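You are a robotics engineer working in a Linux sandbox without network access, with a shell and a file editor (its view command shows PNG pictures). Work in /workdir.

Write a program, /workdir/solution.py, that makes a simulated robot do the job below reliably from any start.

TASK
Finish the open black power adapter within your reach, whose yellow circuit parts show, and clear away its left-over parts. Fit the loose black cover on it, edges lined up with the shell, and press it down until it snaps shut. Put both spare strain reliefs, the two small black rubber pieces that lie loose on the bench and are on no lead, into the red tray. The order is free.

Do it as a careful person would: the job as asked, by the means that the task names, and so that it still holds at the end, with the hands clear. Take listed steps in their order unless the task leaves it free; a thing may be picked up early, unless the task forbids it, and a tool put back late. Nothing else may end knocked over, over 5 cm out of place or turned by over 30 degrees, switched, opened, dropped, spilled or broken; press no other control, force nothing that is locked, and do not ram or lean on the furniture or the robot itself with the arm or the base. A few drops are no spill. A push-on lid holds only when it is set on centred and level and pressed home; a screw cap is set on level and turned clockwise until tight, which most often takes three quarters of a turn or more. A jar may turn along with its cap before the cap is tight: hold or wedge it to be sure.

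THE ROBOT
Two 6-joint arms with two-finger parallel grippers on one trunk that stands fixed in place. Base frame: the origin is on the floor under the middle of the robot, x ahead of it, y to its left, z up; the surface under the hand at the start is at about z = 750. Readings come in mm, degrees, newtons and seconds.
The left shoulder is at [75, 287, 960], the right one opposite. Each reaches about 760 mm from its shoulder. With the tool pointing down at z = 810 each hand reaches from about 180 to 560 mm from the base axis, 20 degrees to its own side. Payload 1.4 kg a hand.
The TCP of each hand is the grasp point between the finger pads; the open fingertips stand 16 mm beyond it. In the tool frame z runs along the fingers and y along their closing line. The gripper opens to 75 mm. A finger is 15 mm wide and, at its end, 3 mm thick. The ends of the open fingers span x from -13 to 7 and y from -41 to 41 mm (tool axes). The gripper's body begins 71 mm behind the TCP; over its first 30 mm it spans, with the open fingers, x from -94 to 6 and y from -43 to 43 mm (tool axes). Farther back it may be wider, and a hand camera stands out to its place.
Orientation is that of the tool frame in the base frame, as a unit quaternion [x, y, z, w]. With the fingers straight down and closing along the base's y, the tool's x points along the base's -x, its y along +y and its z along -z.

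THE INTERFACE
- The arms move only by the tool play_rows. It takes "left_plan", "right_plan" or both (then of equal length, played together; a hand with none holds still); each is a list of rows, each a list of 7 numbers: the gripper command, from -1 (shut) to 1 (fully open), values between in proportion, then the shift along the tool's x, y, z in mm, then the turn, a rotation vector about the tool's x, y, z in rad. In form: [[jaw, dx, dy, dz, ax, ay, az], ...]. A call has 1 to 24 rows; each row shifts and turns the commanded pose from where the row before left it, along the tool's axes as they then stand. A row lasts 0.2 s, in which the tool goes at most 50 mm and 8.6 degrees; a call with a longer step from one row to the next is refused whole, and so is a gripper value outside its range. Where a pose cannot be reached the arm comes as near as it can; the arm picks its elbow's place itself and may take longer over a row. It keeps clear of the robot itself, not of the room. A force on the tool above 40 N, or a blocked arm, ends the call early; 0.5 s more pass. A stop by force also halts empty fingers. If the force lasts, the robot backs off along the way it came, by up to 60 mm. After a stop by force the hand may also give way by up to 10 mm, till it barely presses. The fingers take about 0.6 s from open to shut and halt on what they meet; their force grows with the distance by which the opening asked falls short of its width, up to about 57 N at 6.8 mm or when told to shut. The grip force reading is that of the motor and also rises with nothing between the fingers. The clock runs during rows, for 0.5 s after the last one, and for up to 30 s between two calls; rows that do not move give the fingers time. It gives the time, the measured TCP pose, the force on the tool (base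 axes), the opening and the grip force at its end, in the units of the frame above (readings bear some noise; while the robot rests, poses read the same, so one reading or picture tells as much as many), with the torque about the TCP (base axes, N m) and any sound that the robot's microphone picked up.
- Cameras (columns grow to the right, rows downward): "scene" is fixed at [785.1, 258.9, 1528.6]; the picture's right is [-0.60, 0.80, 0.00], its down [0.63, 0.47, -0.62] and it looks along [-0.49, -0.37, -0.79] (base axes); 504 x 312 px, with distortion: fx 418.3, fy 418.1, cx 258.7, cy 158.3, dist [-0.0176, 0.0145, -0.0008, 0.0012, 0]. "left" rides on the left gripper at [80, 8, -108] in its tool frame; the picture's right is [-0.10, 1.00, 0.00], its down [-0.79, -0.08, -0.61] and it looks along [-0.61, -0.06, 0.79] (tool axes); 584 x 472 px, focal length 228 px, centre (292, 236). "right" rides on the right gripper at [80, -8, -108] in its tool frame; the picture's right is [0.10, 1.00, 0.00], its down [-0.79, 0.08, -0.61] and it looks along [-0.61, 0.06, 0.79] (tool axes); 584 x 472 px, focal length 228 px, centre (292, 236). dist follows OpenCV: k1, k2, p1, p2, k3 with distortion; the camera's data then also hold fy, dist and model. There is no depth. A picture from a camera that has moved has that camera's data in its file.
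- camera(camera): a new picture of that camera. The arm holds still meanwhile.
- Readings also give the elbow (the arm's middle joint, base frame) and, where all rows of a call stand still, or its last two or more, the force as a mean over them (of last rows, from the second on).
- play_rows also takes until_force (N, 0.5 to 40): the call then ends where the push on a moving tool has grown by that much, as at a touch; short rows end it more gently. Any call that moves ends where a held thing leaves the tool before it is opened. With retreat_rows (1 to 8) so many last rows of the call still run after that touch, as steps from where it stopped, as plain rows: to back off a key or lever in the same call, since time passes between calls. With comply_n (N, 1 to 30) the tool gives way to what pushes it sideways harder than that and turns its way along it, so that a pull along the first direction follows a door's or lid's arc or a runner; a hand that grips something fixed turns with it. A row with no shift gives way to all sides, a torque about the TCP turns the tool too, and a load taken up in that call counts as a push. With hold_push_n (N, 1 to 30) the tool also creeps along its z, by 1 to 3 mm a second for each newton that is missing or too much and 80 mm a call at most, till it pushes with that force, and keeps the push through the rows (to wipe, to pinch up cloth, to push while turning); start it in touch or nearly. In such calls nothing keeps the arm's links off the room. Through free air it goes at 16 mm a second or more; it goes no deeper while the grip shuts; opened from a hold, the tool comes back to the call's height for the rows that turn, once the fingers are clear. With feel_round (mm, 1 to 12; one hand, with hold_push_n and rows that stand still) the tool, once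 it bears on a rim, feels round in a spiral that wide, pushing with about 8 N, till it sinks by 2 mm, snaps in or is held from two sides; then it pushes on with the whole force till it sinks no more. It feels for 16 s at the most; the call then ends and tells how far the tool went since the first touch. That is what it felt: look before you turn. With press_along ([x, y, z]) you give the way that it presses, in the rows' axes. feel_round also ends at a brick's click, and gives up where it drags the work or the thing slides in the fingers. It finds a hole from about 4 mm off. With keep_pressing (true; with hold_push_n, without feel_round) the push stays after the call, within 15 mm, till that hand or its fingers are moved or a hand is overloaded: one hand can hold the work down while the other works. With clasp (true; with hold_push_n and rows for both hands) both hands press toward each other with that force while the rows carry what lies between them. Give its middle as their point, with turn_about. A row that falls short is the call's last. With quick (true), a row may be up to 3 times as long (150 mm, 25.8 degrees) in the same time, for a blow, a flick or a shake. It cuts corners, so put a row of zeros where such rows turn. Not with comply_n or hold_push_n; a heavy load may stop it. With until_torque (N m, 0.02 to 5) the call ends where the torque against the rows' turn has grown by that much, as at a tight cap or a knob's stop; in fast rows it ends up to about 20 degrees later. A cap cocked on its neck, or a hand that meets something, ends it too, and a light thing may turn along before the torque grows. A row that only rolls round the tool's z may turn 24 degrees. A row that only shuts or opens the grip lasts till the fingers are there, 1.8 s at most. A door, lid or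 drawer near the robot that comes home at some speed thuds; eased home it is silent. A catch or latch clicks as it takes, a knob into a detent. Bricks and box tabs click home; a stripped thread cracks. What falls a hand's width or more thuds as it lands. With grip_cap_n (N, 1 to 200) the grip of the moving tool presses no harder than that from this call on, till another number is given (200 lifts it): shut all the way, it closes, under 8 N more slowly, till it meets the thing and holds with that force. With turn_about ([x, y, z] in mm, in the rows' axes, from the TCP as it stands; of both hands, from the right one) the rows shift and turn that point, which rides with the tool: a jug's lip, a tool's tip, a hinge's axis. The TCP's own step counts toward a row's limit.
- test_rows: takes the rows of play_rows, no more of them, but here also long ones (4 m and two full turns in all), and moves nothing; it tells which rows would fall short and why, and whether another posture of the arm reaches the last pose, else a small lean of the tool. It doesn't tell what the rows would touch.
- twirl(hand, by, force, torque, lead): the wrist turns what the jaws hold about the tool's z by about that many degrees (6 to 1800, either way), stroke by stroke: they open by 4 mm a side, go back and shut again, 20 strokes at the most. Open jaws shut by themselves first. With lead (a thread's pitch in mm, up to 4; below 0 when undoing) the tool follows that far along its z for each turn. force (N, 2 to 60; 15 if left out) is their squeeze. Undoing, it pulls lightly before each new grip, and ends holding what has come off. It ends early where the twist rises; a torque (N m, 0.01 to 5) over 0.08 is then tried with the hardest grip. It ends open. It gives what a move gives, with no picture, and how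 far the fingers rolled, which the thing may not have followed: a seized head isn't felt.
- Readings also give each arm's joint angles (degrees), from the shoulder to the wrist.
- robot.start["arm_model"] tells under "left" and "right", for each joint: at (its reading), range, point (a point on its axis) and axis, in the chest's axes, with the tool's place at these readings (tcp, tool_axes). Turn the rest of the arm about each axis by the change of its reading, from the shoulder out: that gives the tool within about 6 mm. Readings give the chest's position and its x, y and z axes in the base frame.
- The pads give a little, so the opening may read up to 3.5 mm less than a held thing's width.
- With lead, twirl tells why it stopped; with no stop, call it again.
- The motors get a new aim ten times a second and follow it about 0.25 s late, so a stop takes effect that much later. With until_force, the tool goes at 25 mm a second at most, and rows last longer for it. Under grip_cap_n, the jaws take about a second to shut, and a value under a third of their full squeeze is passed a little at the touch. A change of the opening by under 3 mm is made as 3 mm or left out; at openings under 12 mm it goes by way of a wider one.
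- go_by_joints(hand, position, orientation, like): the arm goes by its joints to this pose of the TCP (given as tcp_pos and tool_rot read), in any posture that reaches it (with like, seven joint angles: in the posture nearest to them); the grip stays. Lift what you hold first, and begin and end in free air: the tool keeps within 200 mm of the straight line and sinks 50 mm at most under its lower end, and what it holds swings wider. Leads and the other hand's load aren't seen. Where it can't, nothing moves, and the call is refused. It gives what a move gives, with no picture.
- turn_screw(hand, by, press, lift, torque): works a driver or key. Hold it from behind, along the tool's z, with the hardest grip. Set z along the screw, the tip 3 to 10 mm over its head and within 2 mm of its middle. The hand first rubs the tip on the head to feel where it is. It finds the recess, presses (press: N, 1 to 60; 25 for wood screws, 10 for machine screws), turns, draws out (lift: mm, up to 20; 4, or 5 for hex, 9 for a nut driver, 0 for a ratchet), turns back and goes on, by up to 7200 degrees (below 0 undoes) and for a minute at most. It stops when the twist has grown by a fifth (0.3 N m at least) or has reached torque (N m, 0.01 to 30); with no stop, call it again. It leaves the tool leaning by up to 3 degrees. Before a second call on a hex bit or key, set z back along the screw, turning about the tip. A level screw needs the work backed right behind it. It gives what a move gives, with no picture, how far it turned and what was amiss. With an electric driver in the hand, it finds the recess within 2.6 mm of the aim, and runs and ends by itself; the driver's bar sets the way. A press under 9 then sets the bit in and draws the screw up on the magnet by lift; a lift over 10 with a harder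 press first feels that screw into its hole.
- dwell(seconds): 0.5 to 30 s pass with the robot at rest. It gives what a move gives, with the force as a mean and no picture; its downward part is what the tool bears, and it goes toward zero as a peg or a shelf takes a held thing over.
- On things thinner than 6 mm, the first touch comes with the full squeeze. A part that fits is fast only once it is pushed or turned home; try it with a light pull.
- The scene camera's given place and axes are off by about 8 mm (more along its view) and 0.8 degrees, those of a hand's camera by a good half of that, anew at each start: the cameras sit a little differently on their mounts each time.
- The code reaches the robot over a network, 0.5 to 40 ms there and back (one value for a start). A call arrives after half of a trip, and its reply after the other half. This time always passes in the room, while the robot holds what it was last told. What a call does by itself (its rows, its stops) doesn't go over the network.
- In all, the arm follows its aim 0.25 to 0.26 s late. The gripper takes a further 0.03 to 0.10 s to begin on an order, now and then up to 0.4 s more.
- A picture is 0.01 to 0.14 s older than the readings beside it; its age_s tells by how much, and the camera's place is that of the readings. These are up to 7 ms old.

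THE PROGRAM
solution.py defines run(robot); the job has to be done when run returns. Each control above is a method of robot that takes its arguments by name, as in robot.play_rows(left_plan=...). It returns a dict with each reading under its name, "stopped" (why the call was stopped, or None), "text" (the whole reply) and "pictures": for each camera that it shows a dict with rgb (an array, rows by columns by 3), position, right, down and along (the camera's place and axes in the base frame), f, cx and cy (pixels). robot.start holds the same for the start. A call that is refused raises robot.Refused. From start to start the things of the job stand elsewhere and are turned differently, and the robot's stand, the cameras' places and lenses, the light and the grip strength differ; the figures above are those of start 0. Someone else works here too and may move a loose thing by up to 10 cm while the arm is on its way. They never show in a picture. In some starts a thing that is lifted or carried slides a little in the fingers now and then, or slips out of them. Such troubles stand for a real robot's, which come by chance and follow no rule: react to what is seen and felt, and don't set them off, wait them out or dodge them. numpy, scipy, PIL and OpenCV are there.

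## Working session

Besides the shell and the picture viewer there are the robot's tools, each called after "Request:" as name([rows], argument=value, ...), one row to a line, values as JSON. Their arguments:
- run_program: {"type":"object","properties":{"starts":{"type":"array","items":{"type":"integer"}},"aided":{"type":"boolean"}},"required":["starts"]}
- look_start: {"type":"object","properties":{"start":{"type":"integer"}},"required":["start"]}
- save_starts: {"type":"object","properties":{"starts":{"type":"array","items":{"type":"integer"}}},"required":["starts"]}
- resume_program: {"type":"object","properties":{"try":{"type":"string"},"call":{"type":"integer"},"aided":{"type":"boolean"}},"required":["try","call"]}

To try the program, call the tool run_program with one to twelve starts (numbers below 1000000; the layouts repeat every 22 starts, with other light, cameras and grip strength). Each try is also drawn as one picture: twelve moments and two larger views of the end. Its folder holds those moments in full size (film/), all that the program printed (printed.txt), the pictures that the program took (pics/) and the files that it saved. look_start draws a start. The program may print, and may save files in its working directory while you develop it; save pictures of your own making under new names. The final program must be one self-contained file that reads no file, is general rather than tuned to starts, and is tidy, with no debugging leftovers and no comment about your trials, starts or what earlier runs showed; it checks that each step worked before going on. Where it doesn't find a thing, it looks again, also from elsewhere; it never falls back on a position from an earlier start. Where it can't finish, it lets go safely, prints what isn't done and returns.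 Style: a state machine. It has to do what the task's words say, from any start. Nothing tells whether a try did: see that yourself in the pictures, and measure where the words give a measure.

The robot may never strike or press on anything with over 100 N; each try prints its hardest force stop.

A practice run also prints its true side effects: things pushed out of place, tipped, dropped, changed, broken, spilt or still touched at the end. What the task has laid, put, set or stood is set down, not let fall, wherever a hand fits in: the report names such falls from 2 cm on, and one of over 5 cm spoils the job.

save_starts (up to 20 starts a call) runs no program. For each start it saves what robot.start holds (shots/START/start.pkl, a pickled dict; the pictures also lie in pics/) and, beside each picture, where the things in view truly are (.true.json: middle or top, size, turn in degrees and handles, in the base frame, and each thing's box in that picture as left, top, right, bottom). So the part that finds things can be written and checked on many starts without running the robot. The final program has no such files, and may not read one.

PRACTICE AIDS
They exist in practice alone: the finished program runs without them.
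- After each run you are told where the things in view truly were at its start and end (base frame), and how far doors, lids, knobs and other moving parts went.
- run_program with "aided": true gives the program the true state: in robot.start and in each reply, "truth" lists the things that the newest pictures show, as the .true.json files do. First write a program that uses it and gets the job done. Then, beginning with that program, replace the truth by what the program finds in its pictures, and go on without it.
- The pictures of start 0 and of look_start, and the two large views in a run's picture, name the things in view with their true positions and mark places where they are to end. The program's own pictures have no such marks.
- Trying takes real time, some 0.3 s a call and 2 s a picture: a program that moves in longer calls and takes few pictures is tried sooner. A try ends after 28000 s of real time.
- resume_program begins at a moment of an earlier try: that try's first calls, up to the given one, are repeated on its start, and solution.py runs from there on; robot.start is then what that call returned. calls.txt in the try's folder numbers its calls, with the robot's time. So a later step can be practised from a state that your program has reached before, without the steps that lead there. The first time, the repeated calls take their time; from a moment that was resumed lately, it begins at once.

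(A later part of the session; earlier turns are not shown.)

```bash
cd /workdir; cat src/f_job.py
```

```text
# ------------------------------------------------------- the state machine

class Job:
    """Each state is a method that does one step, checks it and returns the state that follows."""

    MOST_VISITS = 40
    # Attempt by attempt, in the shell: how high the finger brushes the wire in, where the cover is let go
    # and where along it the fingers squeeze.
    WIRE_HEIGHTS = (20.5, 19.5, 21.5, 22.5)
    SEAT_OFFSETS = ((0.2, 0.2), (0, 0.1), (0.6, 0.4), (-0.6, -0.2))
    SQUEEZE_SPOTS = (-3, 35, -25, 35)
    ADAPTER_SPOTS = [(-110, 0), (-40, 120), (-40, -70), (-20, 40), (-20, 210), (-20, -160), (-110, 140), (50, 60)]
    SEARCH_SPOTS = [(-60, -130), (-60, 0), (-60, -260), (-60, 110), (-150, -60), (40, -60), (40, -200), (-150, 70),
                    (40, 70), (-150, -190), (30, -330), (130, -230), (130, 60), (-20, -190), (-20, -70), (-20, 40)]
    LEFT_SEARCH_SPOTS = [(-110, 60), (-110, 190), (0, 170), (-20, 250)]

    def __init__(self, robot):
        self.robot = robot
        self.left, self.right = Arm(robot, "left"), Arm(robot, "right")
        self.working = self.left      # the other arm is parked
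        pictures = robot.start["pictures"]
        self.bench = find_bench(View(pictures["scene"], white_balance(pictures["scene"])),
                                [arm.view_of(pictures[arm.side]) for arm in self.arms])
        for arm in self.arms:
            arm.use_bench(self.bench)
        self.views = {arm: [arm.place(arm.view_of(pictures[arm.side]))] for arm in self.arms}
        self.shell = self.shell_place = self.cover = self.cover_place = self.held = self.lean = None
        self.wire_attempts = self.seatings = self.squeezes = self.presses = self.wedgings = 0
        self.gauged = self.brushed = self.wire_in = self.slid = self.snapped = self.popped = self.shut = False
        self.tray = self.relief = self.ground = None
        self.reliefs_lifted = self.searches = 0
        self.sighted, self.grips, self.in_tray = [], [], []

    @property
    def arms(self):
        return self.left, self.right

    def run(self):
        for state in (self.get_ready, self.find_adapter, self.withdraw, self.check_tray, self.withdraw):
            self.work_from(state)
        if not self.shut:
            print("Not done: the adapter's cover is not snapped shut.")
        if len(self.in_tray) < 2:
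            print(f"Not done: {len(self.in_tray)} of the 2 spare strain reliefs lie in the tray.")

    def work_from(self, first):
        """Go from state to state until one ends the work or comes round too often. After a fault, begin anew."""
        state, visits = first, Counter()
        while state is not None and visits[state] < self.MOST_VISITS:
            visits[state] += 1
            try:
                state = state()
            except Exception as fault:
                print(f"Fault in {state.__name__}: {fault!r}")
                visits[first] += self.MOST_VISITS // 4
                with suppress(Exception):
                    self.withdraw()
                state = first

    def get_ready(self):
        for arm in self.arms:
            arm.park()
            arm.anchor()

    def withdraw(self):
        """Set down whatever a hand still holds, and take both hands away."""
        if self.working.holding and self.working.opening > CASE_WIDTH / 2:
            self.lay_cover_aside()
        elif self.working.holding:
            self.set_relief_aside()
        for arm in self.arms:
            if arm.holding:
                arm.feel_down(raised(arm.pose, -120))
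                arm.set_opening(arm.opening + 12)
            arm.park()

    def look_at(self, arm, spot, distance):
        """A view of a spot, or None where the arm cannot get one. The first views also calibrate the camera."""
        if arm is not self.working:
            self.working.park()
            self.working = arm
        if not arm.travel(arm.vantage([*spot[:2], BOARD_Z], distance)):
            return None
        view = arm.look()
        if not arm.calibrated and arm.opening > FULL_OPENING - 1:
            self.views[arm].append(view)
            if len(self.views[arm]) > 3:
                arm.calibrate(self.views[arm])
        return view

    def scene(self):
        return scene_view(self.robot.camera(camera="scene")["pictures"]["scene"], self.bench)

    # Keeping track of the shell and the cover

    def see_shell(self, view):
        """Bring the open shell's pose up to date; tells whether the view shows it."""
        fits = [(None, 0.0) if self.shell is None else fit_shell(view, self.shell, [2, 4, 1], [1.5, 4, 1])]
        if fits[0][1] < 0.55:
            shell, support = find_shell(view, self.bench)
            fits.append((shell, support - 0.15 * (self.shell is not None)))      # the known place comes first
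        shell, support = max(fits, key=lambda fit: fit[1])
        seen = view.placed and support > 0.45 and lies_open(view, shell)
        if seen:
            self.shell = shell
        return seen

    def see_cover(self, view):
        """Bring the pose of the cover on the bench up to date; tells whether the view shows it."""
        fits = [(None, 0.0)]
        if self.cover is not None:
            fits.append(fit_shape(view, COVER, self.cover, [5, 5, 1, 0.5, 0.5, 3], [3, 5, 0, 0, 0, 2]))
        if fits[-1][1] < 0.65:
            fits += find_cases(view, self.bench, COVER, self.shell)
        cover, support = max(fits, key=lambda fit: fit[1])
        if view.placed and support > 0.55:
            yaw = yaw_of(self.shell) + wrapped(yaw_of(cover) - yaw_of(self.shell), 180)
            self.cover = flat(*cover[:2, 3], ground_under(cover), yaw)
        return view.placed and support > 0.55

    def see_cover_on_shell(self, view):
        """Fit the cover where it lies on the shell; tells whether it is there."""
        shell, support = fit_covered_shell(view, self.shell)
        if view.placed and support > 0.5:
            self.shell = shell
        cover, support = fit_cover_on(view, self.shell)
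        self.cover = cover if view.placed and support > 0.54 else None
        if self.cover is not None and self.cover_lies(20.3, 1.6):      # that low, the lip keeps it in line
            self.shell = flat(*cover[:2, 3], self.shell[2, 3], yaw_of(cover))
        return self.cover is not None

    def see_leaning_cover(self, view):
        """Look for a cover that has fallen with one long side on the shell; tells whether it shows."""
        cover, support = find_leaning_cover(view, self.shell)
        if view.placed and support > 0.62:
            self.cover = cover
        return view.placed and support > 0.62

    def follow_cover(self, view):
        """Bring the pose of a cover that leans on the shell up to date; tells whether the view shows it."""
        self.cover, support = fit_shape(view, COVER, self.cover, [3, 3, 3, 3, 3, 2], [3, 4, 2, 2, 2, 2])
        return view.placed and support > 0.45

    def see_covered_shell(self, view):
        """Find the shell under its cover, turned about as it last was; tells whether the view shows it."""
        yaw = yaw_of(self.shell)
        for case, support in find_cases(view, self.bench, CLOSED_ADAPTER)[:1]:
            if support > max([0.5] + [fit[1] for fit in find_cases(view, self.bench, COVER)]):
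                self.shell = flat(*case[:2, 3], ground_under(case), yaw + wrapped(yaw_of(case) - yaw, 180))
                return self.see_cover_on_shell(view)
        return False

    def see_held_cover(self, view):
        """Look whether the cover has slid in the hand; tells whether it shows there."""
        cover, support = fit_held_cover(view, self.left.pose @ self.held)
        self.held = inv(self.left.pose) @ cover
        return support > 0.45

    def see_shell_below(self, view):
        """Bring the shell's pose up to date from the end that the held cover leaves in sight; tells if it shows."""
        hidden = view.silhouette(apply(self.left.pose @ self.held, COVER), 2)
        shell, support = fit_shell_below(view, self.shell, hidden)
        seen = view.placed and support > 0.35 and rim_offset(view, shell) is not None
        if seen:
            self.shell = ranged(view, shell, hidden)
        return seen

    def cover_lies(self, highest, steepest, farthest=5.8):
        """Whether the cover lies on the shell no higher, no more aslant and no farther off its middle than that."""
        miss = between(np.eye(4), inv(self.shell) @ self.cover)
        return np.all(abs(miss) < [farthest, farthest, highest, steepest, steepest, 3])

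    # The adapter

    def find_adapter(self):
        """Find the adapter, open or covered, and the loose cover."""
        arm = self.left
        arm.set_opening(FULL_OPENING)
        self.cover, found = None, False
        for spot in ([] if self.shell is None else [self.shell[:2, 3]]) + self.ADAPTER_SPOTS:
            view = self.look_at(arm, spot, 130)
            if view is None:
                continue
            if self.held is not None and self.see_leaning_cover(view):
                return self.grip_cover
            found = self.see_shell(view) or found
            if found:
                self.see_cover(view)
            elif self.held is not None and (self.see_cover_on_shell(view) or self.see_covered_shell(view)):
                return self.check_cover
            if found and arm.calibrated and self.cover is not None:
                return self.grip_cover if self.wire_in else self.approach_shell
        return self.find_adapter

    def beside_wire(self, x, y, z):
        """The open hand's pose with one fingertip at this spot of the shell, on the side of the output wire."""
        return tip_at(self.shell @ flat(x + self.lean / 4, y, z, 0), self.lean, FULL_OPENING / 2)

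    def approach_shell(self):
        """Bring the open hand over the end of the shell where the lead comes out."""
        arm = self.left
        self.lean = arm.lean_for([self.shell @ flat(-43, 6, 20, 0)], range(6, 40, 3))
        arm.set_opening(FULL_OPENING, grip_cap_n=200)
        if self.lean is None or not (arm.travel(self.beside_wire(-45, -33, 75)) and self.see_shell(arm.look())):
            return self.find_adapter
        return self.tuck_wire if self.gauged else self.gauge_height

    def gauge_height(self):
        """The bench's edges give heights a little wrongly: touch it astride the shell to learn by how much."""
        arm = self.left
        if not (arm.move(self.beside_wire(-38, -37, 42)) and self.see_shell(arm.look())):
            return self.find_adapter
        arm.move(self.beside_wire(-38, -37, 10), 8)
        self.gauged = arm.feel_down(self.beside_wire(-38, -37, -10)) and arm.gauge()
        arm.rise(40, 10)
        return self.tuck_wire

    def tuck_wire(self):
        """The output wire bulges over the shell's side, where the cover would pinch it: brush it in with a finger."""
        arm, height = self.left, self.WIRE_HEIGHTS[self.wire_attempts % len(self.WIRE_HEIGHTS)]
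        view = arm.move(self.beside_wire(-45, -31, 42), 10) and arm.look()
        if not (view and self.see_shell(view)):
            return self.find_adapter
        self.wire_in = self.brushed and wire_contrast(view, self.shell) < 0.5
        if self.wire_in:
            return self.grip_cover
        self.wire_attempts += 1
        arm.move(self.beside_wire(-45, -31, height + 7), 8)
        for z in (height + 3, height, height):
            arm.creep(self.beside_wire(-45, -31, z), [1.5, 1, 0.5 if z == height else 1.5], 1.2)
            if not self.see_shell(arm.look()):
                return self.find_adapter
        arm.set_opening(48)
        arm.set_opening(FULL_OPENING)
        self.brushed = True
        return self.tuck_wire

    def grip_cover(self):
        """Take the cover by its long sides, from the bench or from where it lies askew on the shell."""
        arm, on_shell = self.left, self.cover[2, 3] > BOARD_Z + 5
        leaning = abs(angles_of(self.cover)[2]) > LEANING
        if not on_shell:
            if crowded(self.cover, self.shell):
                return self.drag_cover
            self.cover_place = self.cover

        def as_gripped():
            """Shutting fingers level a cover that lies only a little aslant."""
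            yaw, _, roll = angles_of(self.cover)
            return flat(*self.cover[:3, 3], yaw) @ frame(turn([roll * leaning, 0, 0]), 0)

        def over_cover(z):
            return tip_at(as_gripped() @ flat(-7, 0, (9 if leaning else 4.5) + z, 0), lean)

        lean = arm.lean_for([raised(as_gripped() if leaning else self.shell, 30)], range(19, 41, 3))
        if lean is not None and arm.bend(tip_at(raised(self.cover_place, 60), lean)) < arm.LEAST_BEND + 7:
            lean = arm.lean_for([raised(self.cover_place, 5)], range(lean, 41, 3))
        if lean is None:
            return self.find_adapter
        see = self.follow_cover if leaning else self.see_cover_on_shell if on_shell else self.see_cover
        arm.set_opening(FULL_OPENING)
        for go, z in ((arm.travel, 55), (arm.move, 25), (arm.move, 25)):
            if not (go(over_cover(z)) and see(arm.look())):
                return self.find_adapter
            if abs(between(arm.pose, over_cover(25))).max() < 5:
                break
        arm.move(over_cover(7), 8)
        arm.creep(over_cover(0), [2, 1, 1.2], 1.2)
        if arm.pose[2, 3] < over_cover(4)[2, 3]:
            arm.set_opening(0, grip_cap_n=40)
        if abs(arm.opening - CASE_WIDTH) > 4:
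            arm.set_opening(FULL_OPENING)
            return self.find_adapter
        if on_shell:
            self.held = inv(over_cover(0)) @ as_gripped() @ frame(turn([0, angles_of(self.cover)[1], 0]), 0)
            return self.lay_cover_aside if leaning else self.lift_cover_off
        cover, _ = fit_shape(arm.look(), COVER, self.cover, [5, 5, 5, 0.5, 1, 3], [2, 3, 1, 0, 0, 1])
        self.held, self.shell_place = inv(arm.pose) @ cover, self.shell
        # Whatever height and pitch the flat cover seems to have, the shell will seem to have too.
        seeming = between(np.eye(4), inv(self.cover) @ cover) * [0, 0, 1, 0, 1, 0]
        self.shell = flat(*self.shell[:2, 3], ground_under(self.shell), yaw_of(self.shell)) @ nudged(np.eye(4), seeming)
        return self.line_up_cover

    def drag_cover(self):
        """Where the shell leaves the fingers no room, draw the cover away from it by its top."""
        arm = self.left
        top = flat(*self.cover[:2, 3], BOARD_Z + COVER_HEIGHT, 0)
        lean = arm.lean_for([raised(top, 40)], range(9, 41, 3))
        apart = self.cover[1, 3] - self.shell[1, 3]
        arm.set_opening(20)
        if lean and arm.travel(tip_at(raised(top, 40), lean)) and arm.feel_down(tip_at(raised(top, -12), lean)):
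            arm.drag([0, np.copysign(110, apart) - apart])
        arm.rise(35)
        return self.find_adapter

    def carry_cover(self, place):
        """Bring the cover over a place, clear of the circuit parts; tells whether it is still in the hand."""
< truncated lines 298-312 >
...above the circuit parts."""
        arm = self.left
        self.carry_cover(self.shell)
        misses = 0
        for _ in range(12):
            if not arm.holding:
                return self.find_adapter
            view = arm.look()
            if not (self.see_held_cover(view) and self.see_shell_below(view)):
                misses += 1
            elif np.all(abs(between(self.over_seat(40), arm.pose @ self.held)) < [1.2, 0.5, 3, 1, 1, 0.6]):
                return self.seat_cover
            if misses > 2:
                break
            arm.creep(self.over_seat(40 + misses) @ inv(self.held), [0.8, 0.3, 2], 0.6)
        return self.lay_cover_aside

    def seat_cover(self):
        """Lower the cover to just over the shell's lip, and let it settle there."""
        arm = self.left
        for leeway in (1, 1, 1.2, 1.4, 1.8, 2.5):
            arm.creep(self.over_seat(26.5) @ inv(self.held), [0.5, 0.4, 1.2], 0.7)
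            if not arm.holding:
                return self.find_adapter
            view = arm.look()
            dip = far_end_dip(view, arm.pose @ self.held)
            if dip > 1.5:
                self.held = dipped(self.held, dip)
            seen = self.see_shell_below(view)
            miss = abs(between(self.over_seat(26.5), arm.pose @ self.held))
            if (seen or leeway > 2) and np.all(miss < leeway * np.array([0.6, 0.55, 1.7, 1.2, 1.2, 0.6])):
                arm.set_opening(70)
                arm.rise(35, 10)
                self.shell = flat(*self.shell[:2, 3], ground_under(self.shell) - 1, yaw_of(self.shell))
                self.shell_place = self.shell
                self.seatings += 1
                self.squeezes = self.presses = 0
                self.slid = self.popped = False
                return self.check_cover
            if miss.max() > 3:
                break
        return self.line_up_cover

    def lift_cover_off(self):
        """Lift the cover off the shell. If it is wedged, so that the shell comes along, set both down again."""
        arm, gripped = self.left, self.left.pose
        arm.creep(raised(gripped, BOARD_Z + 42 - self.cover[2, 3]), [0.7, 0.7, 2])
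        if not (arm.holding and shell_hangs(arm.look(), arm.pose @ self.held)):
            return self.lay_cover_aside
        arm.feel_down(raised(gripped, -4))
        self.shell = self.shell_place = flat(*(arm.pose @ self.held)[:2, 3], self.shell[2, 3], yaw_of(self.cover))
        arm.set_opening(FULL_OPENING)
        arm.rise(35, 10)
        self.wedgings += 1
        self.squeezes = self.presses = 0
        return self.square_cover if self.wedgings < 3 else None

    def lay_cover_aside(self):
        """Put the cover back where it lay."""
        arm = self.left
        if self.carry_cover(self.cover_place):
            arm.move(raised(self.cover_place, 10) @ inv(self.held), 10)
            arm.feel_down(raised(self.cover_place, -4) @ inv(self.held))
        arm.set_opening(FULL_OPENING)
        self.wire_in = False
        return self.find_adapter

    def square_cover(self):
        """Squeeze cover and shell together by their long sides, so that the cover's edge drops over the lip."""
        arm = self.left
        spot = flat(*apply(self.shell, [self.SQUEEZE_SPOTS[self.squeezes], 0, 7.5]), yaw_of(self.shell_place))
        self.squeezes += 1
        lean = arm.lean_for([raised(spot, 23)], range(10, 41, 3))
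        arm.set_opening(FULL_OPENING)
        if lean and arm.move(tip_at(raised(spot, 17), lean), 8) and arm.creep(tip_at(spot, lean), [3, 1.2, 1.5], 1):
            arm.set_opening(0, grip_cap_n=40)
            drift = self.shell[0, 3] - self.shell_place[0, 3]
            if drift > 4:      # pushing on the cover has moved the adapter, and its lead pulls
                arm.creep(tip_at(spot @ flat(-min(drift, 12), 0, 1, 0), lean), [2, 3, 1.5], 1.2)
                self.shell = self.shell @ flat(-min(drift, 12), 0, 0, 0)
            arm.set_opening(FULL_OPENING)
        arm.rise(50, 10)
        if not self.see_cover_on_shell(arm.look()):
            return self.find_adapter
        along, _, _, roll, pitch, _ = between(np.eye(4), inv(self.shell) @ self.cover)
        if along > 5.8 or pitch > 1.6:      # from too far on, it cannot slide back
            return self.grip_cover
        if self.presses < 2 and self.cover_lies(20 + 0.3 * self.seatings, 2.2 + 0.2 * self.seatings):
            return self.press_cover
        if self.squeezes == len(self.SQUEEZE_SPOTS):
            return self.grip_cover
        caught = pitch < -2.2 and abs(roll) < 4      # by its near end, so that a push cannot take it too far
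        return self.slide_cover if caught and not self.slid else self.square_cover

    def slide_cover(self):
        """Push the cover on by its end with both fingers, so that it drops into its seat."""
        arm = self.left
        end = flat(*self.cover[:2, 3], self.shell[2, 3], yaw_of(self.shell_place)) @ flat(-CASE_LENGTH / 2, 0, 32, 0)
        lean = arm.lean_for([end], range(24, 41, 3))
        if lean is None:
            return self.find_adapter
        touching = end @ flat(0.22 * lean - 15.5, 0, 0, 0)      # the fingers' slanted front stands that far ahead
        arm.set_opening(30)
        arm.move(tip_at(touching @ flat(-9, 0, 18, 0), lean))
        arm.move(tip_at(touching @ flat(-9, 0, 0, 0), lean), 8)
        for x in (-2, 2, 5):
            arm.creep(tip_at(touching @ flat(x, 0, 0, 0), lean), [1.5, 3, 3], 1.5)
        arm.move(tip_at(touching @ flat(-3, 0, 0, 0), lean), 8)
        arm.move(tip_at(touching @ flat(-3, 0, 25, 0), lean), 10)
        arm.set_opening(FULL_OPENING)
        arm.move(tip_at(end @ flat(45, 0, 30, 0), lean))
        self.slid = True
        return self.check_cover

    def press_cover(self):
        """Press on the cover's middle with the shut fingers until it snaps."""
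        arm = self.left
        middle = flat(*self.cover[:3, 3], yaw_of(self.cover)) @ flat(4, 0, COVER_HEIGHT, 0)
        lean = arm.lean_for([middle], range(9, 41, 3))
        if lean is None:
            return self.find_adapter
        self.presses += 1
        arm.set_opening(0, grip_cap_n=20)
        arm.move(tip_at(raised(middle, 18), lean))
        arm.creep(tip_at(raised(middle, 8), lean), [1.5, 1.5, 2.5], 2)
        arm.sounds.clear()
        if arm.feel_down(tip_at(raised(middle, -12), lean)):
            touch = arm.joints
            for force in (10, 20, 25, 29):
                if not arm.push(force, touch) or "snap" in arm.sounds:
                    break
            arm.push(0, touch)
        arm.rise(35)
        arm.set_opening(FULL_OPENING)
        self.snapped = arm.sounds[-1:] == ["snap"]
        self.popped = "pop" in arm.sounds
        return self.check_cover

    def check_cover(self):
        """Look how the cover lies on the shell: shut, fit to be pressed, or so that it has to come off again."""
        if not self.see_cover_on_shell(self.left.look()):
            return self.find_adapter
        self.shut = self.snapped and self.cover_lies(21, 2.5)
        if self.snapped:
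            return None if self.shut else self.find_adapter
        # A cover that springs open again has pinched the wire.
        fit = not self.popped and self.squeezes < len(self.SQUEEZE_SPOTS) and self.cover_lies(27, 10, 10)
        return self.square_cover if fit else self.grip_cover

    # The strain reliefs

    def see_tray(self, view):
        """Bring the tray's pose up to date; tells whether the view shows it."""
        fits = [find_tray(view, self.bench)] + ([] if self.tray is None else [fit_tray(view, self.tray)])
        tray, support = max(fits, key=lambda fit: fit[1])
        if support > 0.8:
            self.tray = tray
        return support > 0.8

    def look_at_tray(self):
        """A view that shows the tray from close by, or None."""
        for spot in (None, None, (150, -130), (150, 20), (150, -260)):
            if spot is None and self.tray is None:
                continue
            view = self.look_at(self.right, self.tray[:2, 3] if spot is None else spot, 140)
            if view is not None and self.see_tray(view):
                return view
            self.see_tray(self.scene())
        return None

    def check_tray(self):
        """Count the reliefs in the tray."""
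        self.right.set_opening(FULL_OPENING)
        if self.tray is None:
            self.see_tray(self.scene())
        view = self.look_at_tray()
        if view is None:
            return self.check_tray
        self.in_tray = reliefs_in(view, self.tray)
        return None if min(len(self.in_tray), self.reliefs_lifted) >= 2 else self.find_relief

    def find_relief(self):
        """Search the bench for a loose relief, first where one has been sighted."""
        dismissed = []
        for arm in self.arms:
            arm.set_opening(FULL_OPENING)
        for arm, spots in ((self.right, self.SEARCH_SPOTS), (self.left, self.LEFT_SEARCH_SPOTS)):
            for spot in spots:
                while self.sighted and self.right.calibrated:
                    self.relief = self.sighted.pop(0)
                    if self.look_at_relief():
                        return self.grip_relief
                    dismissed.append(self.relief)
                self.sighted += [relief for relief in self.loose_reliefs(self.look_at(arm, spot, 140))
                                 if not any_near(self.sighted + dismissed, relief, 25)]
        self.searches += 1
        return self.check_tray if self.searches < 3 else None

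    def loose_reliefs(self, view):
        """The reliefs that a view shows. The parts in an adapter that is still open would pass for some."""
        if view is None or not view.placed:
            return []
        self.ground = Ground(view, self.searches)
        unfinished = [] if self.shut or self.shell is None else [self.shell]
        return [relief for relief in self.ground.reliefs() if not any_near(unfinished, relief, 80)]

    def yaws_tried(self):
        return [yaw for relief, yaw in self.grips if any_near([relief], self.relief, 25)]

    def picker(self):
        """The right arm, which reaches the tray, unless the relief is far nearer the left. Failing, they take turns."""
        left, right = (norm(arm.way_to(self.relief[:2, 3])) for arm in self.arms)
        swapped = len(self.yaws_tried()) // 3 % 2 == 1 and max(left, right) < 600
        return self.left if (right > max(505, left + 40)) != swapped else self.right

    def look_at_relief(self):
        """Find the sighted relief again with the arm that is to take it; tells whether it is there."""
        for aside, distance in ((0, 110), (45, 125)):
            spot = self.relief[:2, 3] - [np.copysign(aside, self.relief[0, 3]), 0]
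            view = self.look_at(self.picker(), spot, distance)
            near = [relief for relief in self.loose_reliefs(view) if any_near([self.relief], relief, 35)]
            if near:
                self.relief = within_groove(min(near, key=lambda relief: norm(relief[:2, 3] - self.relief[:2, 3])))
                return True
        return False

    def follow_relief(self, view, reach):
        """Bring the relief's place up to date from close by; tells whether it is there, or behind the tray's rim."""
        if np.sum(redness(view.rgb) * view.silhouette(apply(self.relief, RELIEF))) > 30:
            return True
        relief, contrast, support = fit_relief(view, self.relief[:3, 3], reach)
        if contrast > 22 and support > 0.35:
            self.relief = within_groove(flat(*relief[:2, 3], self.relief[2, 3], yaw_of(self.relief)))
        return contrast > 22 and support > 0.35

    def grip_relief(self):
        """Pinch the relief with the fingertips down on the bench."""
        arm, tried = self.working, self.yaws_tried()
        pose, opening, yaw = plan_grip(arm, self.ground, self.relief, tried)
        self.grips.append((self.relief, yaw))
        if pose is None:
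            return self.find_relief
        offset = pose[:3, 3] - self.relief[:3, 3]

        def over_relief(z):
            return frame(pose[:3, :3], self.relief[:3, 3] + offset + [0, 0, z])

        arm.set_opening(opening)
        for go, z, reach in ((arm.travel, 60, 14), (arm.move, 22, 5)):
            if not (go(over_relief(z)) and (self.follow_relief(arm.look(), reach) or len(tried) > 1)):
                return self.find_relief
        for leeway in (2.5, 3.5, np.inf):
            arm.creep(over_relief(12), [1, 1, 2.5], 1.5)
            arm.feel_down(over_relief(-9))
            view = arm.look()
            down = arm.clearance < 5.5
            if down:      # the touch tells the height better than the picture does
                view.pose = raised(view.pose, -arm.clearance)
            seen = self.follow_relief(view, 6)
            if leeway > 5 or down and not (seen and norm(between(arm.pose, over_relief(0))[:2]) > leeway):
                break
            if not down and abs(self.relief[0, 3]) < GROOVE_HALF:      # a finger has come down on the groove's edge
                offset[0] -= np.copysign(1.2, apply(arm.pose, [0.7, 0, TIP_Z])[0])
            arm.rise(10, 8)
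        arm.set_opening(0, grip_cap_n=20)
        if arm.holding:
            arm.rise(25, 8)
        if arm.holding:
            self.reliefs_lifted += arm is self.right
            return self.place_relief if arm is self.right else self.set_relief_aside
        arm.set_opening(opening)
        self.sighted.insert(0, self.relief)
        return self.find_relief

    def set_relief_aside(self):
        """Set the relief down on bare bench that both arms reach: the left one cannot reach into the tray."""
        arm = self.working
        for spot in ((-90, -110), (-90, -170), (-110, -50)):
            view = self.look_at(arm, spot, 140)
            place = plan_set_aside(arm, Ground(view)) if view is not None and view.placed else None
            if arm.holding and place is not None and arm.travel(tip_at(raised(place, 60), 0)):
                arm.set_down(tip_at(raised(place, -3), 0))
                self.sighted.insert(0, place)
            if not arm.holding:
                return self.find_relief
        return self.set_relief_aside

    def place_relief(self):
        """Set the relief down on the tray's floor."""
        arm = self.right
        view = self.look_at_tray()
        if not arm.holding:
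            return self.check_tray
        if view is None:
            return self.place_relief
        taken = reliefs_in(view, self.tray)
        pose = plan_release(arm, self.tray, taken, self.shell)
        if pose is None or not arm.travel(over_rim(pose)) or not self.see_tray(arm.look()):
            return self.place_relief
        pose = plan_release(arm, self.tray, taken, self.shell)
        if pose is None or not arm.move(over_rim(pose)):
            return self.place_relief
        arm.set_down(pose)
        return self.check_tray


def run(robot):
    Job(robot).run()
```

```bash
cd /workdir; cat src/d_things.py; sed -n 295,315p src/f_job.py
```

```text
# -------------------------------------------------------------- the things

def yellow(rgb):
    r, g, b = np.moveaxis(rgb, -1, 0)
    return (g > 0.85 * r) & (g < 1.2 * r) & (g - b > 0.2 * g) & (g > 110)


def black(rgb):
    r, g, b = np.moveaxis(rgb, -1, 0)
    return (r < 180) & (r - b < 0.2 * r + 8) & (g - (r + b) / 2 < 0.06 * g + 6)


def long_axis(blob):
    """The middle of a blob's least rectangle, the yaw of its long side, and its sides."""
    middle, sides, angle = cv2.minAreaRect(blob.astype(np.float32))
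    return np.array(middle), wrapped(angle + 90 * (sides[1] > sides[0]), 180), sorted(sides, reverse=True)


def within_reach(spot, bench):
    return norm(apply(bench, [*spot[:2], 0])[:2]) < 780


def shell_clutter(view, shell):
    """Pixels at which the circuit parts, the lead and the boards' white face break the shell's outline."""
    face = box([BOARDS_NEAR], shell[1, 3] + np.array([-80, 80]), (BENCH_Z, BOARD_Z))
    return view.silhouette(apply(shell, PARTS), 1) | view.silhouette(apply(shell, LEAD), 1) | view.silhouette(face, 3)


def greyness(rgb):
    """High on the shell's rim, low on the circuit board and on the bench."""
    r, _, b = np.moveaxis(rgb, -1, 0)
    return np.maximum(b - 2 * np.maximum(r - 1.15 * b, 0), 0)


def rim_offset(view, shell):
    """How far along the shell its near rim, a light line over the even end wall, shows from its place; or None."""
    offsets = np.arange(-12, 8.8, 0.1)
    pixels = view.project(apply(shell, box(NEAR_RIM + offsets, range(-9, 20), [SHELL_HEIGHT])))
    if not view.shows(pixels).all() or not -200 < apply(inv(shell), view.pose[:3, 3])[0] < -80:
        return None
    profile = np.float32([np.percentile(greyness(sample(view.rgb, pixels)).reshape(len(offsets), -1), 25, axis=1)])
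    found = []
    for blur in (1, 1.7):
        model = np.interp(np.arange(-5, 1.8 * blur, 0.1) / blur, (-1.3, -0.2, 0.2, 1.4), (0, 1, 1, -0.4))
        match = cv2.matchTemplate(profile, np.float32([model]), cv2.TM_CCOEFF_NORMED)[0]
        found.append((match.max(), offsets[match.argmax()] + 5))
    match, offset = max(found)
    return offset if match > 0.8 else None


def swung(shell, angle):
    """The shell, turned about its near rim."""
    return shell @ flat(NEAR_RIM, 5, 0, angle) @ flat(-NEAR_RIM, -5, 0, 0)


def rim_turn(view, shell):
    """How far the shell has to be swung for its near rim to run along the light line."""
    angles, offsets = np.arange(-6, 6.05, 0.1), np.arange(-5, 0.3, 0.2)
    lines = box(NEAR_RIM + offsets, range(-9, 22), [SHELL_HEIGHT])
    grey = greyness(sample(view.rgb, view.project(np.array([apply(swung(shell, angle), lines) for angle in angles]))))
    profiles = grey.reshape(len(angles), len(offsets), -1).mean(axis=2)
    return angles[np.sum(np.diff(profiles) ** 2, axis=1).argmax()]


def fit_shell(view, shell, spread, coarse=None, hidden=0):
    """Fit the open shell; spread and coarse are given as x, y, yaw."""
    def fit(pose, steps, first=None):
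        steps, first = (None if given is None else np.insert(given, 2, [0, 0, 0]) for given in (steps, first))
        return fit_shape(view, SHELL, pose, steps, first, hidden | shell_clutter(view, pose))

    shell, support = fit(shell, spread, coarse)
    offset = rim_offset(view, shell)
    return (shell, support) if offset is None else fit(shell @ flat(offset, 0, 0, 0), [0, *spread[1:]])


def fit_shell_below(view, shell, hidden):
    """Fit the shell by its near end alone. That tells a slight turn no better than the earlier views did."""
    def fit(pose):
        return fit_shell(view, pose, [0.3, 4, 0], [0, 4, 0], hidden)

    for _ in range(2):
        shell, support = fit(shell)
        angle = rim_turn(view, shell)
        if abs(angle) < 1:
            return swung(shell, 0.2 * angle), support
        shell = swung(shell, angle)
    return fit(shell)


def ranged(view, shell, hidden):
    """The shell, shifted along the line of sight to its near rim toward where its end would show as wide as it does."""
    points, normals = outline(view, SHELL, shell, 0.7)
    pixels = view.project(apply(shell, points))
    edges, rise = steepest_rise(view.lightness, pixels, normals, 2.5)
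    usable = view.shows(pixels, hidden | shell_clutter(view, shell)) & (rise > 18) & (abs(normals[:, 0]) > 0.75)
    flanks = [usable & (points[:, 0] < -30) & (side * points[:, 1] > 0) & (points[:, 2] > 2) for side in (1, -1)]
    if min(map(np.sum, flanks)) < 4:
        return shell
    outward = np.sum((edges - pixels) * normals, axis=1)
    excess = sum(np.median(outward[flank] / abs(normals[flank, 0])) + GLOW for flank in flanks)
    sight = apply(shell, [NEAR_RIM, 0, SHELL_HEIGHT]) - view.pose[:3, 3]
    width = CASE_WIDTH * view.focal / (sight @ view.pose[:3, 2])
    return frame(shell[:3, :3], shell[:3, 3] - 0.7 * excess / width * sight)


def lies_open(view, shell):
    """Whether the yellow transformer shows in the shell."""
    top = box(TRANSFORMER[0] + np.arange(-9, 10), TRANSFORMER[1] + np.arange(-9, 10), [30])
    pixels = view.project(apply(shell, top))
    return np.mean(yellow(sample(view.rgb, pixels)) & view.shows(pixels)) > 0.15


def find_shell(view, bench):
    """The open adapter's pose, found by its yellow transformer, or None."""
    tops, rims = TopView(view, BOARD_Z + 30), TopView(view, BOARD_Z + 12)
    case = cv2.GaussianBlur(np.float32(woodiness(rims.rgb) < 0.5) * (rims.rgb[..., 0] < 120), (0, 0), 2)
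    band = rounded_box(CASE_LENGTH, CASE_WIDTH, 6, [(0, 3)])[:, :2]
    band = np.vstack([band * share + np.roll(band, 1, axis=0) * (1 - share) for share in np.linspace(0, 1, 9)])
    found = []
    for blob in tops.blobs(opened(closed(yellow(tops.rgb), 3), 11)):
        if not 450 < len(blob) < 2200 or not within_reach(blob.mean(axis=0), bench):
            continue
        poses = [flat(*blob.mean(axis=0), BOARD_Z, yaw) @ flat(-TRANSFORMER[0], -TRANSFORMER[1], 0, 0)
                 for yaw in range(-88, 90, 4)]

        def fit(pose):
            inside, outside = ((band * scale @ pose[:2, :2].T + pose[:2, 3] - rims.origin)[:, ::-1]
                               for scale in (1, [1.25, 1.45]))
            return np.mean(sample(case, inside) - sample(case, outside))

        found.append(fit_shell(view, max(poses, key=fit), [5, 5, 3], [4, 4, 3]))
    return max(found, key=lambda fit: fit[1]) if found else (None, 0.0)


def wire_contrast(view, shell):
    """How clearly the dark output wire crosses the pale circuit board on its way to the shell's side."""
    lines = box(np.arange(-42, -28, 0.5), range(-21, -16), [19]).reshape(-1, 5, 3)
    light = brightness(sample(view.rgb, view.project(apply(shell, lines))))
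    return np.median(cv2.morphologyEx(light, cv2.MORPH_BLACKHAT, np.ones((9, 1), np.uint8))[4:-4].max(axis=0))


def find_cases(view, bench, shape, shell=None):
    """Smooth black boxes of the adapter's size that lie flat on the bench: poses and supports, the best first."""
    top = TopView(view, BOARD_Z + shape[:, 2].max() - 4)
    mask = black(top.rgb)
    if shell is not None:
        mask &= sample(view.silhouette(apply(shell, OPEN_ADAPTER)), top.pixels) == 0
    found = []
    for blob in top.blobs(opened(closed(mask, 3), 37)):
        middle, yaw, _ = long_axis(blob)
        if 2500 < len(blob) < 14000 and within_reach(middle, bench):
            ground = ground_under(flat(*middle, 0, yaw))
            found.append(fit_shape(view, shape, flat(*middle, ground, yaw), [5, 5, 1, 1, 1, 3], [7, 7, 0, 0, 0, 5]))
    return sorted(found, key=lambda fit: -fit[1])


def fit_covered_shell(view, shell):
    """Fit the shell by the end that shows under the cover."""
    cover = box((-50, 60), (-36, 36), (15, 42))
    hidden = view.silhouette(apply(shell, cover)) | view.silhouette(apply(shell, LEAD), 1)
    return fit_shape(view, SHELL, shell, [3, 4, 0, 0, 0, 1], [5, 4, 0, 0, 0, 0], hidden)


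def fit_cover_on(view, shell):
    """The pose of the cover on the shell, and its support."""
    seam = view.silhouette(apply(shell, box((-58, -46), (-25, 25), (10, 24))))
    foot = view.silhouette(apply(shell, box((-85, -48), (-38, 38), (0, 4))))      # its edge would pass for the cover's
    image = np.where(foot, np.float32(40), view.lightness)
    fits = []
    for aside, height, coarse in ((0, 19, [7, 4, 0.5, 0, 0, 1]), (0, 20, [2, 3, 1.5, 1, 2, 1]),
                                  (0, 24, [3, 4, 3, 5, 3, 2]),
                                  (7, 20, [4, 3, 2, 4, 4, 2]), (-7, 20, [4, 3, 2, 4, 4, 2])):
        guess = shell @ frame(turn([-2 * aside, 0, 0]), [0, aside, height])
        fits.append(fit_shape(view, COVER, guess, [3, 3, 3, 3, 3, 2], coarse, seam, image))
    return max(fits, key=lambda fit: fit[1])


def find_leaning_cover(view, shell):
    """The pose of a cover with one long side on the bench and the other on the shell, and its support."""
    fits = [(None, 0.0)]
    for side, roll, y in box((1, -1), (20, 35), (20, 32, 44)):
        guess = shell @ frame(turn([-side * roll, 0, 0]), [0, side * y, roll / 2])
        cover, support = fit_shape(view, COVER, guess, [5, 5, 2, 4, 2, 4], [6, 5, 1.5, 4, 1, 6])
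        grounded = abs(apply(cover, COVER)[:, 2].min() - shell[2, 3]) < 4
        if grounded and abs(angles_of(cover)[2]) > LEANING and any_near([shell], cover, CASE_WIDTH):
            fits.append((cover, support))
    return max(fits, key=lambda fit: fit[1])


def dipped(cover, angle):
    """The cover, turned about its near end so that its far end hangs lower."""
    return cover @ frame(turn([0, angle, 0]), [-CASE_LENGTH / 2, 0, 0]) @ flat(CASE_LENGTH / 2, 0, 0, 0)


def far_end_dip(view, cover):
    """How much lower than supposed a held cover's far end hangs: its top may shine, but is smooth up to that end."""
    back, _, up = apply(inv(cover), view.pose[:3, 3]) - [-CASE_LENGTH / 2, 0, COVER_HEIGHT]
    angles = np.arange(0.6 * np.degrees(np.arctan2(up, -back)), -3, -0.25)
    edge = box([CASE_LENGTH / 2 - 3.5], range(-18, 19, 2), [COVER_HEIGHT])
    colours = sample(view.rgb, view.project(np.array([apply(dipped(cover, angle), edge) for angle in angles])))
    change = colours[4:] - colours[:-4]
    kink = np.percentile(norm(change[5:] - change[:-5], axis=2), 30, axis=1)
    first = np.argmax(kink > 15)
    return max(angles[7 + first + np.argmax(kink[first:first + 4])], 0) if kink[first] > 15 else 0


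def fit_held_cover(view, cover):
    """The pose of a cover that may have slid in the hand, and its support."""
    support = fit_shape(view, COVER, cover, np.full(6, 0.01))[1]
    slid, more = max((fit_shape(view, COVER, cover, [2, 1, 2, 0.5, 3, 0.5], coarse)
                      for coarse in (None, [4, 0.5, 4, 0, 6, 0])), key=lambda fit: fit[1])
    if more > support + 0.25:
        cover = slid
    for _ in range(2):
        dip = far_end_dip(view, cover)
        if dip > 1.3:
            cover, support = fit_shape(view, COVER, dipped(cover, dip), [2, 0.5, 2, 0, 0, 0])
    return cover, max(support, more)


def shell_hangs(view, cover):
    """Whether a black wall shows right under a lifted cover's near end, where the circuit board should."""
    _, g, b = sample(view.rgb, view.project(apply(cover, box([-CASE_LENGTH / 2], range(-8, 21), range(-12, -3))))).T
    return np.mean(g - b > 0.3 * g + 3) < 0.1


def crowded(cover, shell):
    """Whether the shell stands where a finger has to go to take the cover."""
    room = apply(inv(shell) @ cover, box((-20, 10, 40), (-48, 0, 48), [0]))
    return np.all(abs(room[:, :2]) < [CASE_LENGTH / 2, CASE_WIDTH / 2], axis=1).any()


def fit_tray(view, tray):
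    """Fit the tray; gives its pose, and how well its silhouette matches the red patch."""
    red = redness(view.rgb)
    tray, _ = fit_shape(view, TRAY, tray, [9, 9, 0, 0, 0, 5], [10, 10, 0, 0, 0, 5], image=np.float32(255 - 255 * red))
    inside, around = (view.silhouette(apply(tray, TRAY), margin) > view.hidden for margin in (0, 30))
    return tray, np.sum(inside & (red > 0.5)) / (np.sum(inside | around & (red > 0.5)) + 1)


def find_tray(view, bench):
    """The red tray's pose, or None, and its match."""
    top = TopView(view, TRAY_RIM_Z, xs=(-220, 400))
    blobs = [blob for blob in top.blobs(closed(redness(top.rgb) > 0.5, 15))
             if len(blob) > 12000 and within_reach(blob.mean(axis=0), bench)]
    if not blobs:
        return None, 0.0
    middle, yaw, sides = long_axis(blobs[0])
    fits = []
    # Part of the tray may be out of sight, so each corner of the red patch is tried as one of the tray's.
    for quarter, seen in ((0, sides), (90, sides[::-1])):
        for corner in box((-1, 1), (-1, 1), [0]) * (np.r_[seen, 0] / 2 - TRAY.max(axis=0)):
            fits.append(fit_tray(view, flat(*middle, BENCH_Z, yaw + quarter) @ flat(*corner, 0)))
    return max(fits, key=lambda fit: fit[1])



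    def carry_cover(self, place):
        """Bring the cover over a place, clear of the circuit parts; tells whether it is still in the hand."""
        arm = self.left
        height = (arm.pose @ self.held)[2, 3] - BOARD_Z
        if 5 < height < PARTS_HEIGHT:
            arm.creep(raised(arm.pose, 38 - height), [0.7, 0.7, 2])
        cover = arm.pose @ self.held
        arm.rise(BOARD_Z + 45 + tilt_of(cover) / 2 - cover[2, 3], 10)
        if arm.holding:
            arm.move(raised(place, 45) @ inv(self.held), 15)
        return arm.holding

    def over_seat(self, height):
        return self.shell @ flat(*self.SEAT_OFFSETS[self.seatings % len(self.SEAT_OFFSETS)], height, 0)

    def line_up_cover(self):
        """Hold the cover level and lined up, a little above the circuit parts."""
        arm = self.left
        self.carry_cover(self.shell)
        misses = 0
```

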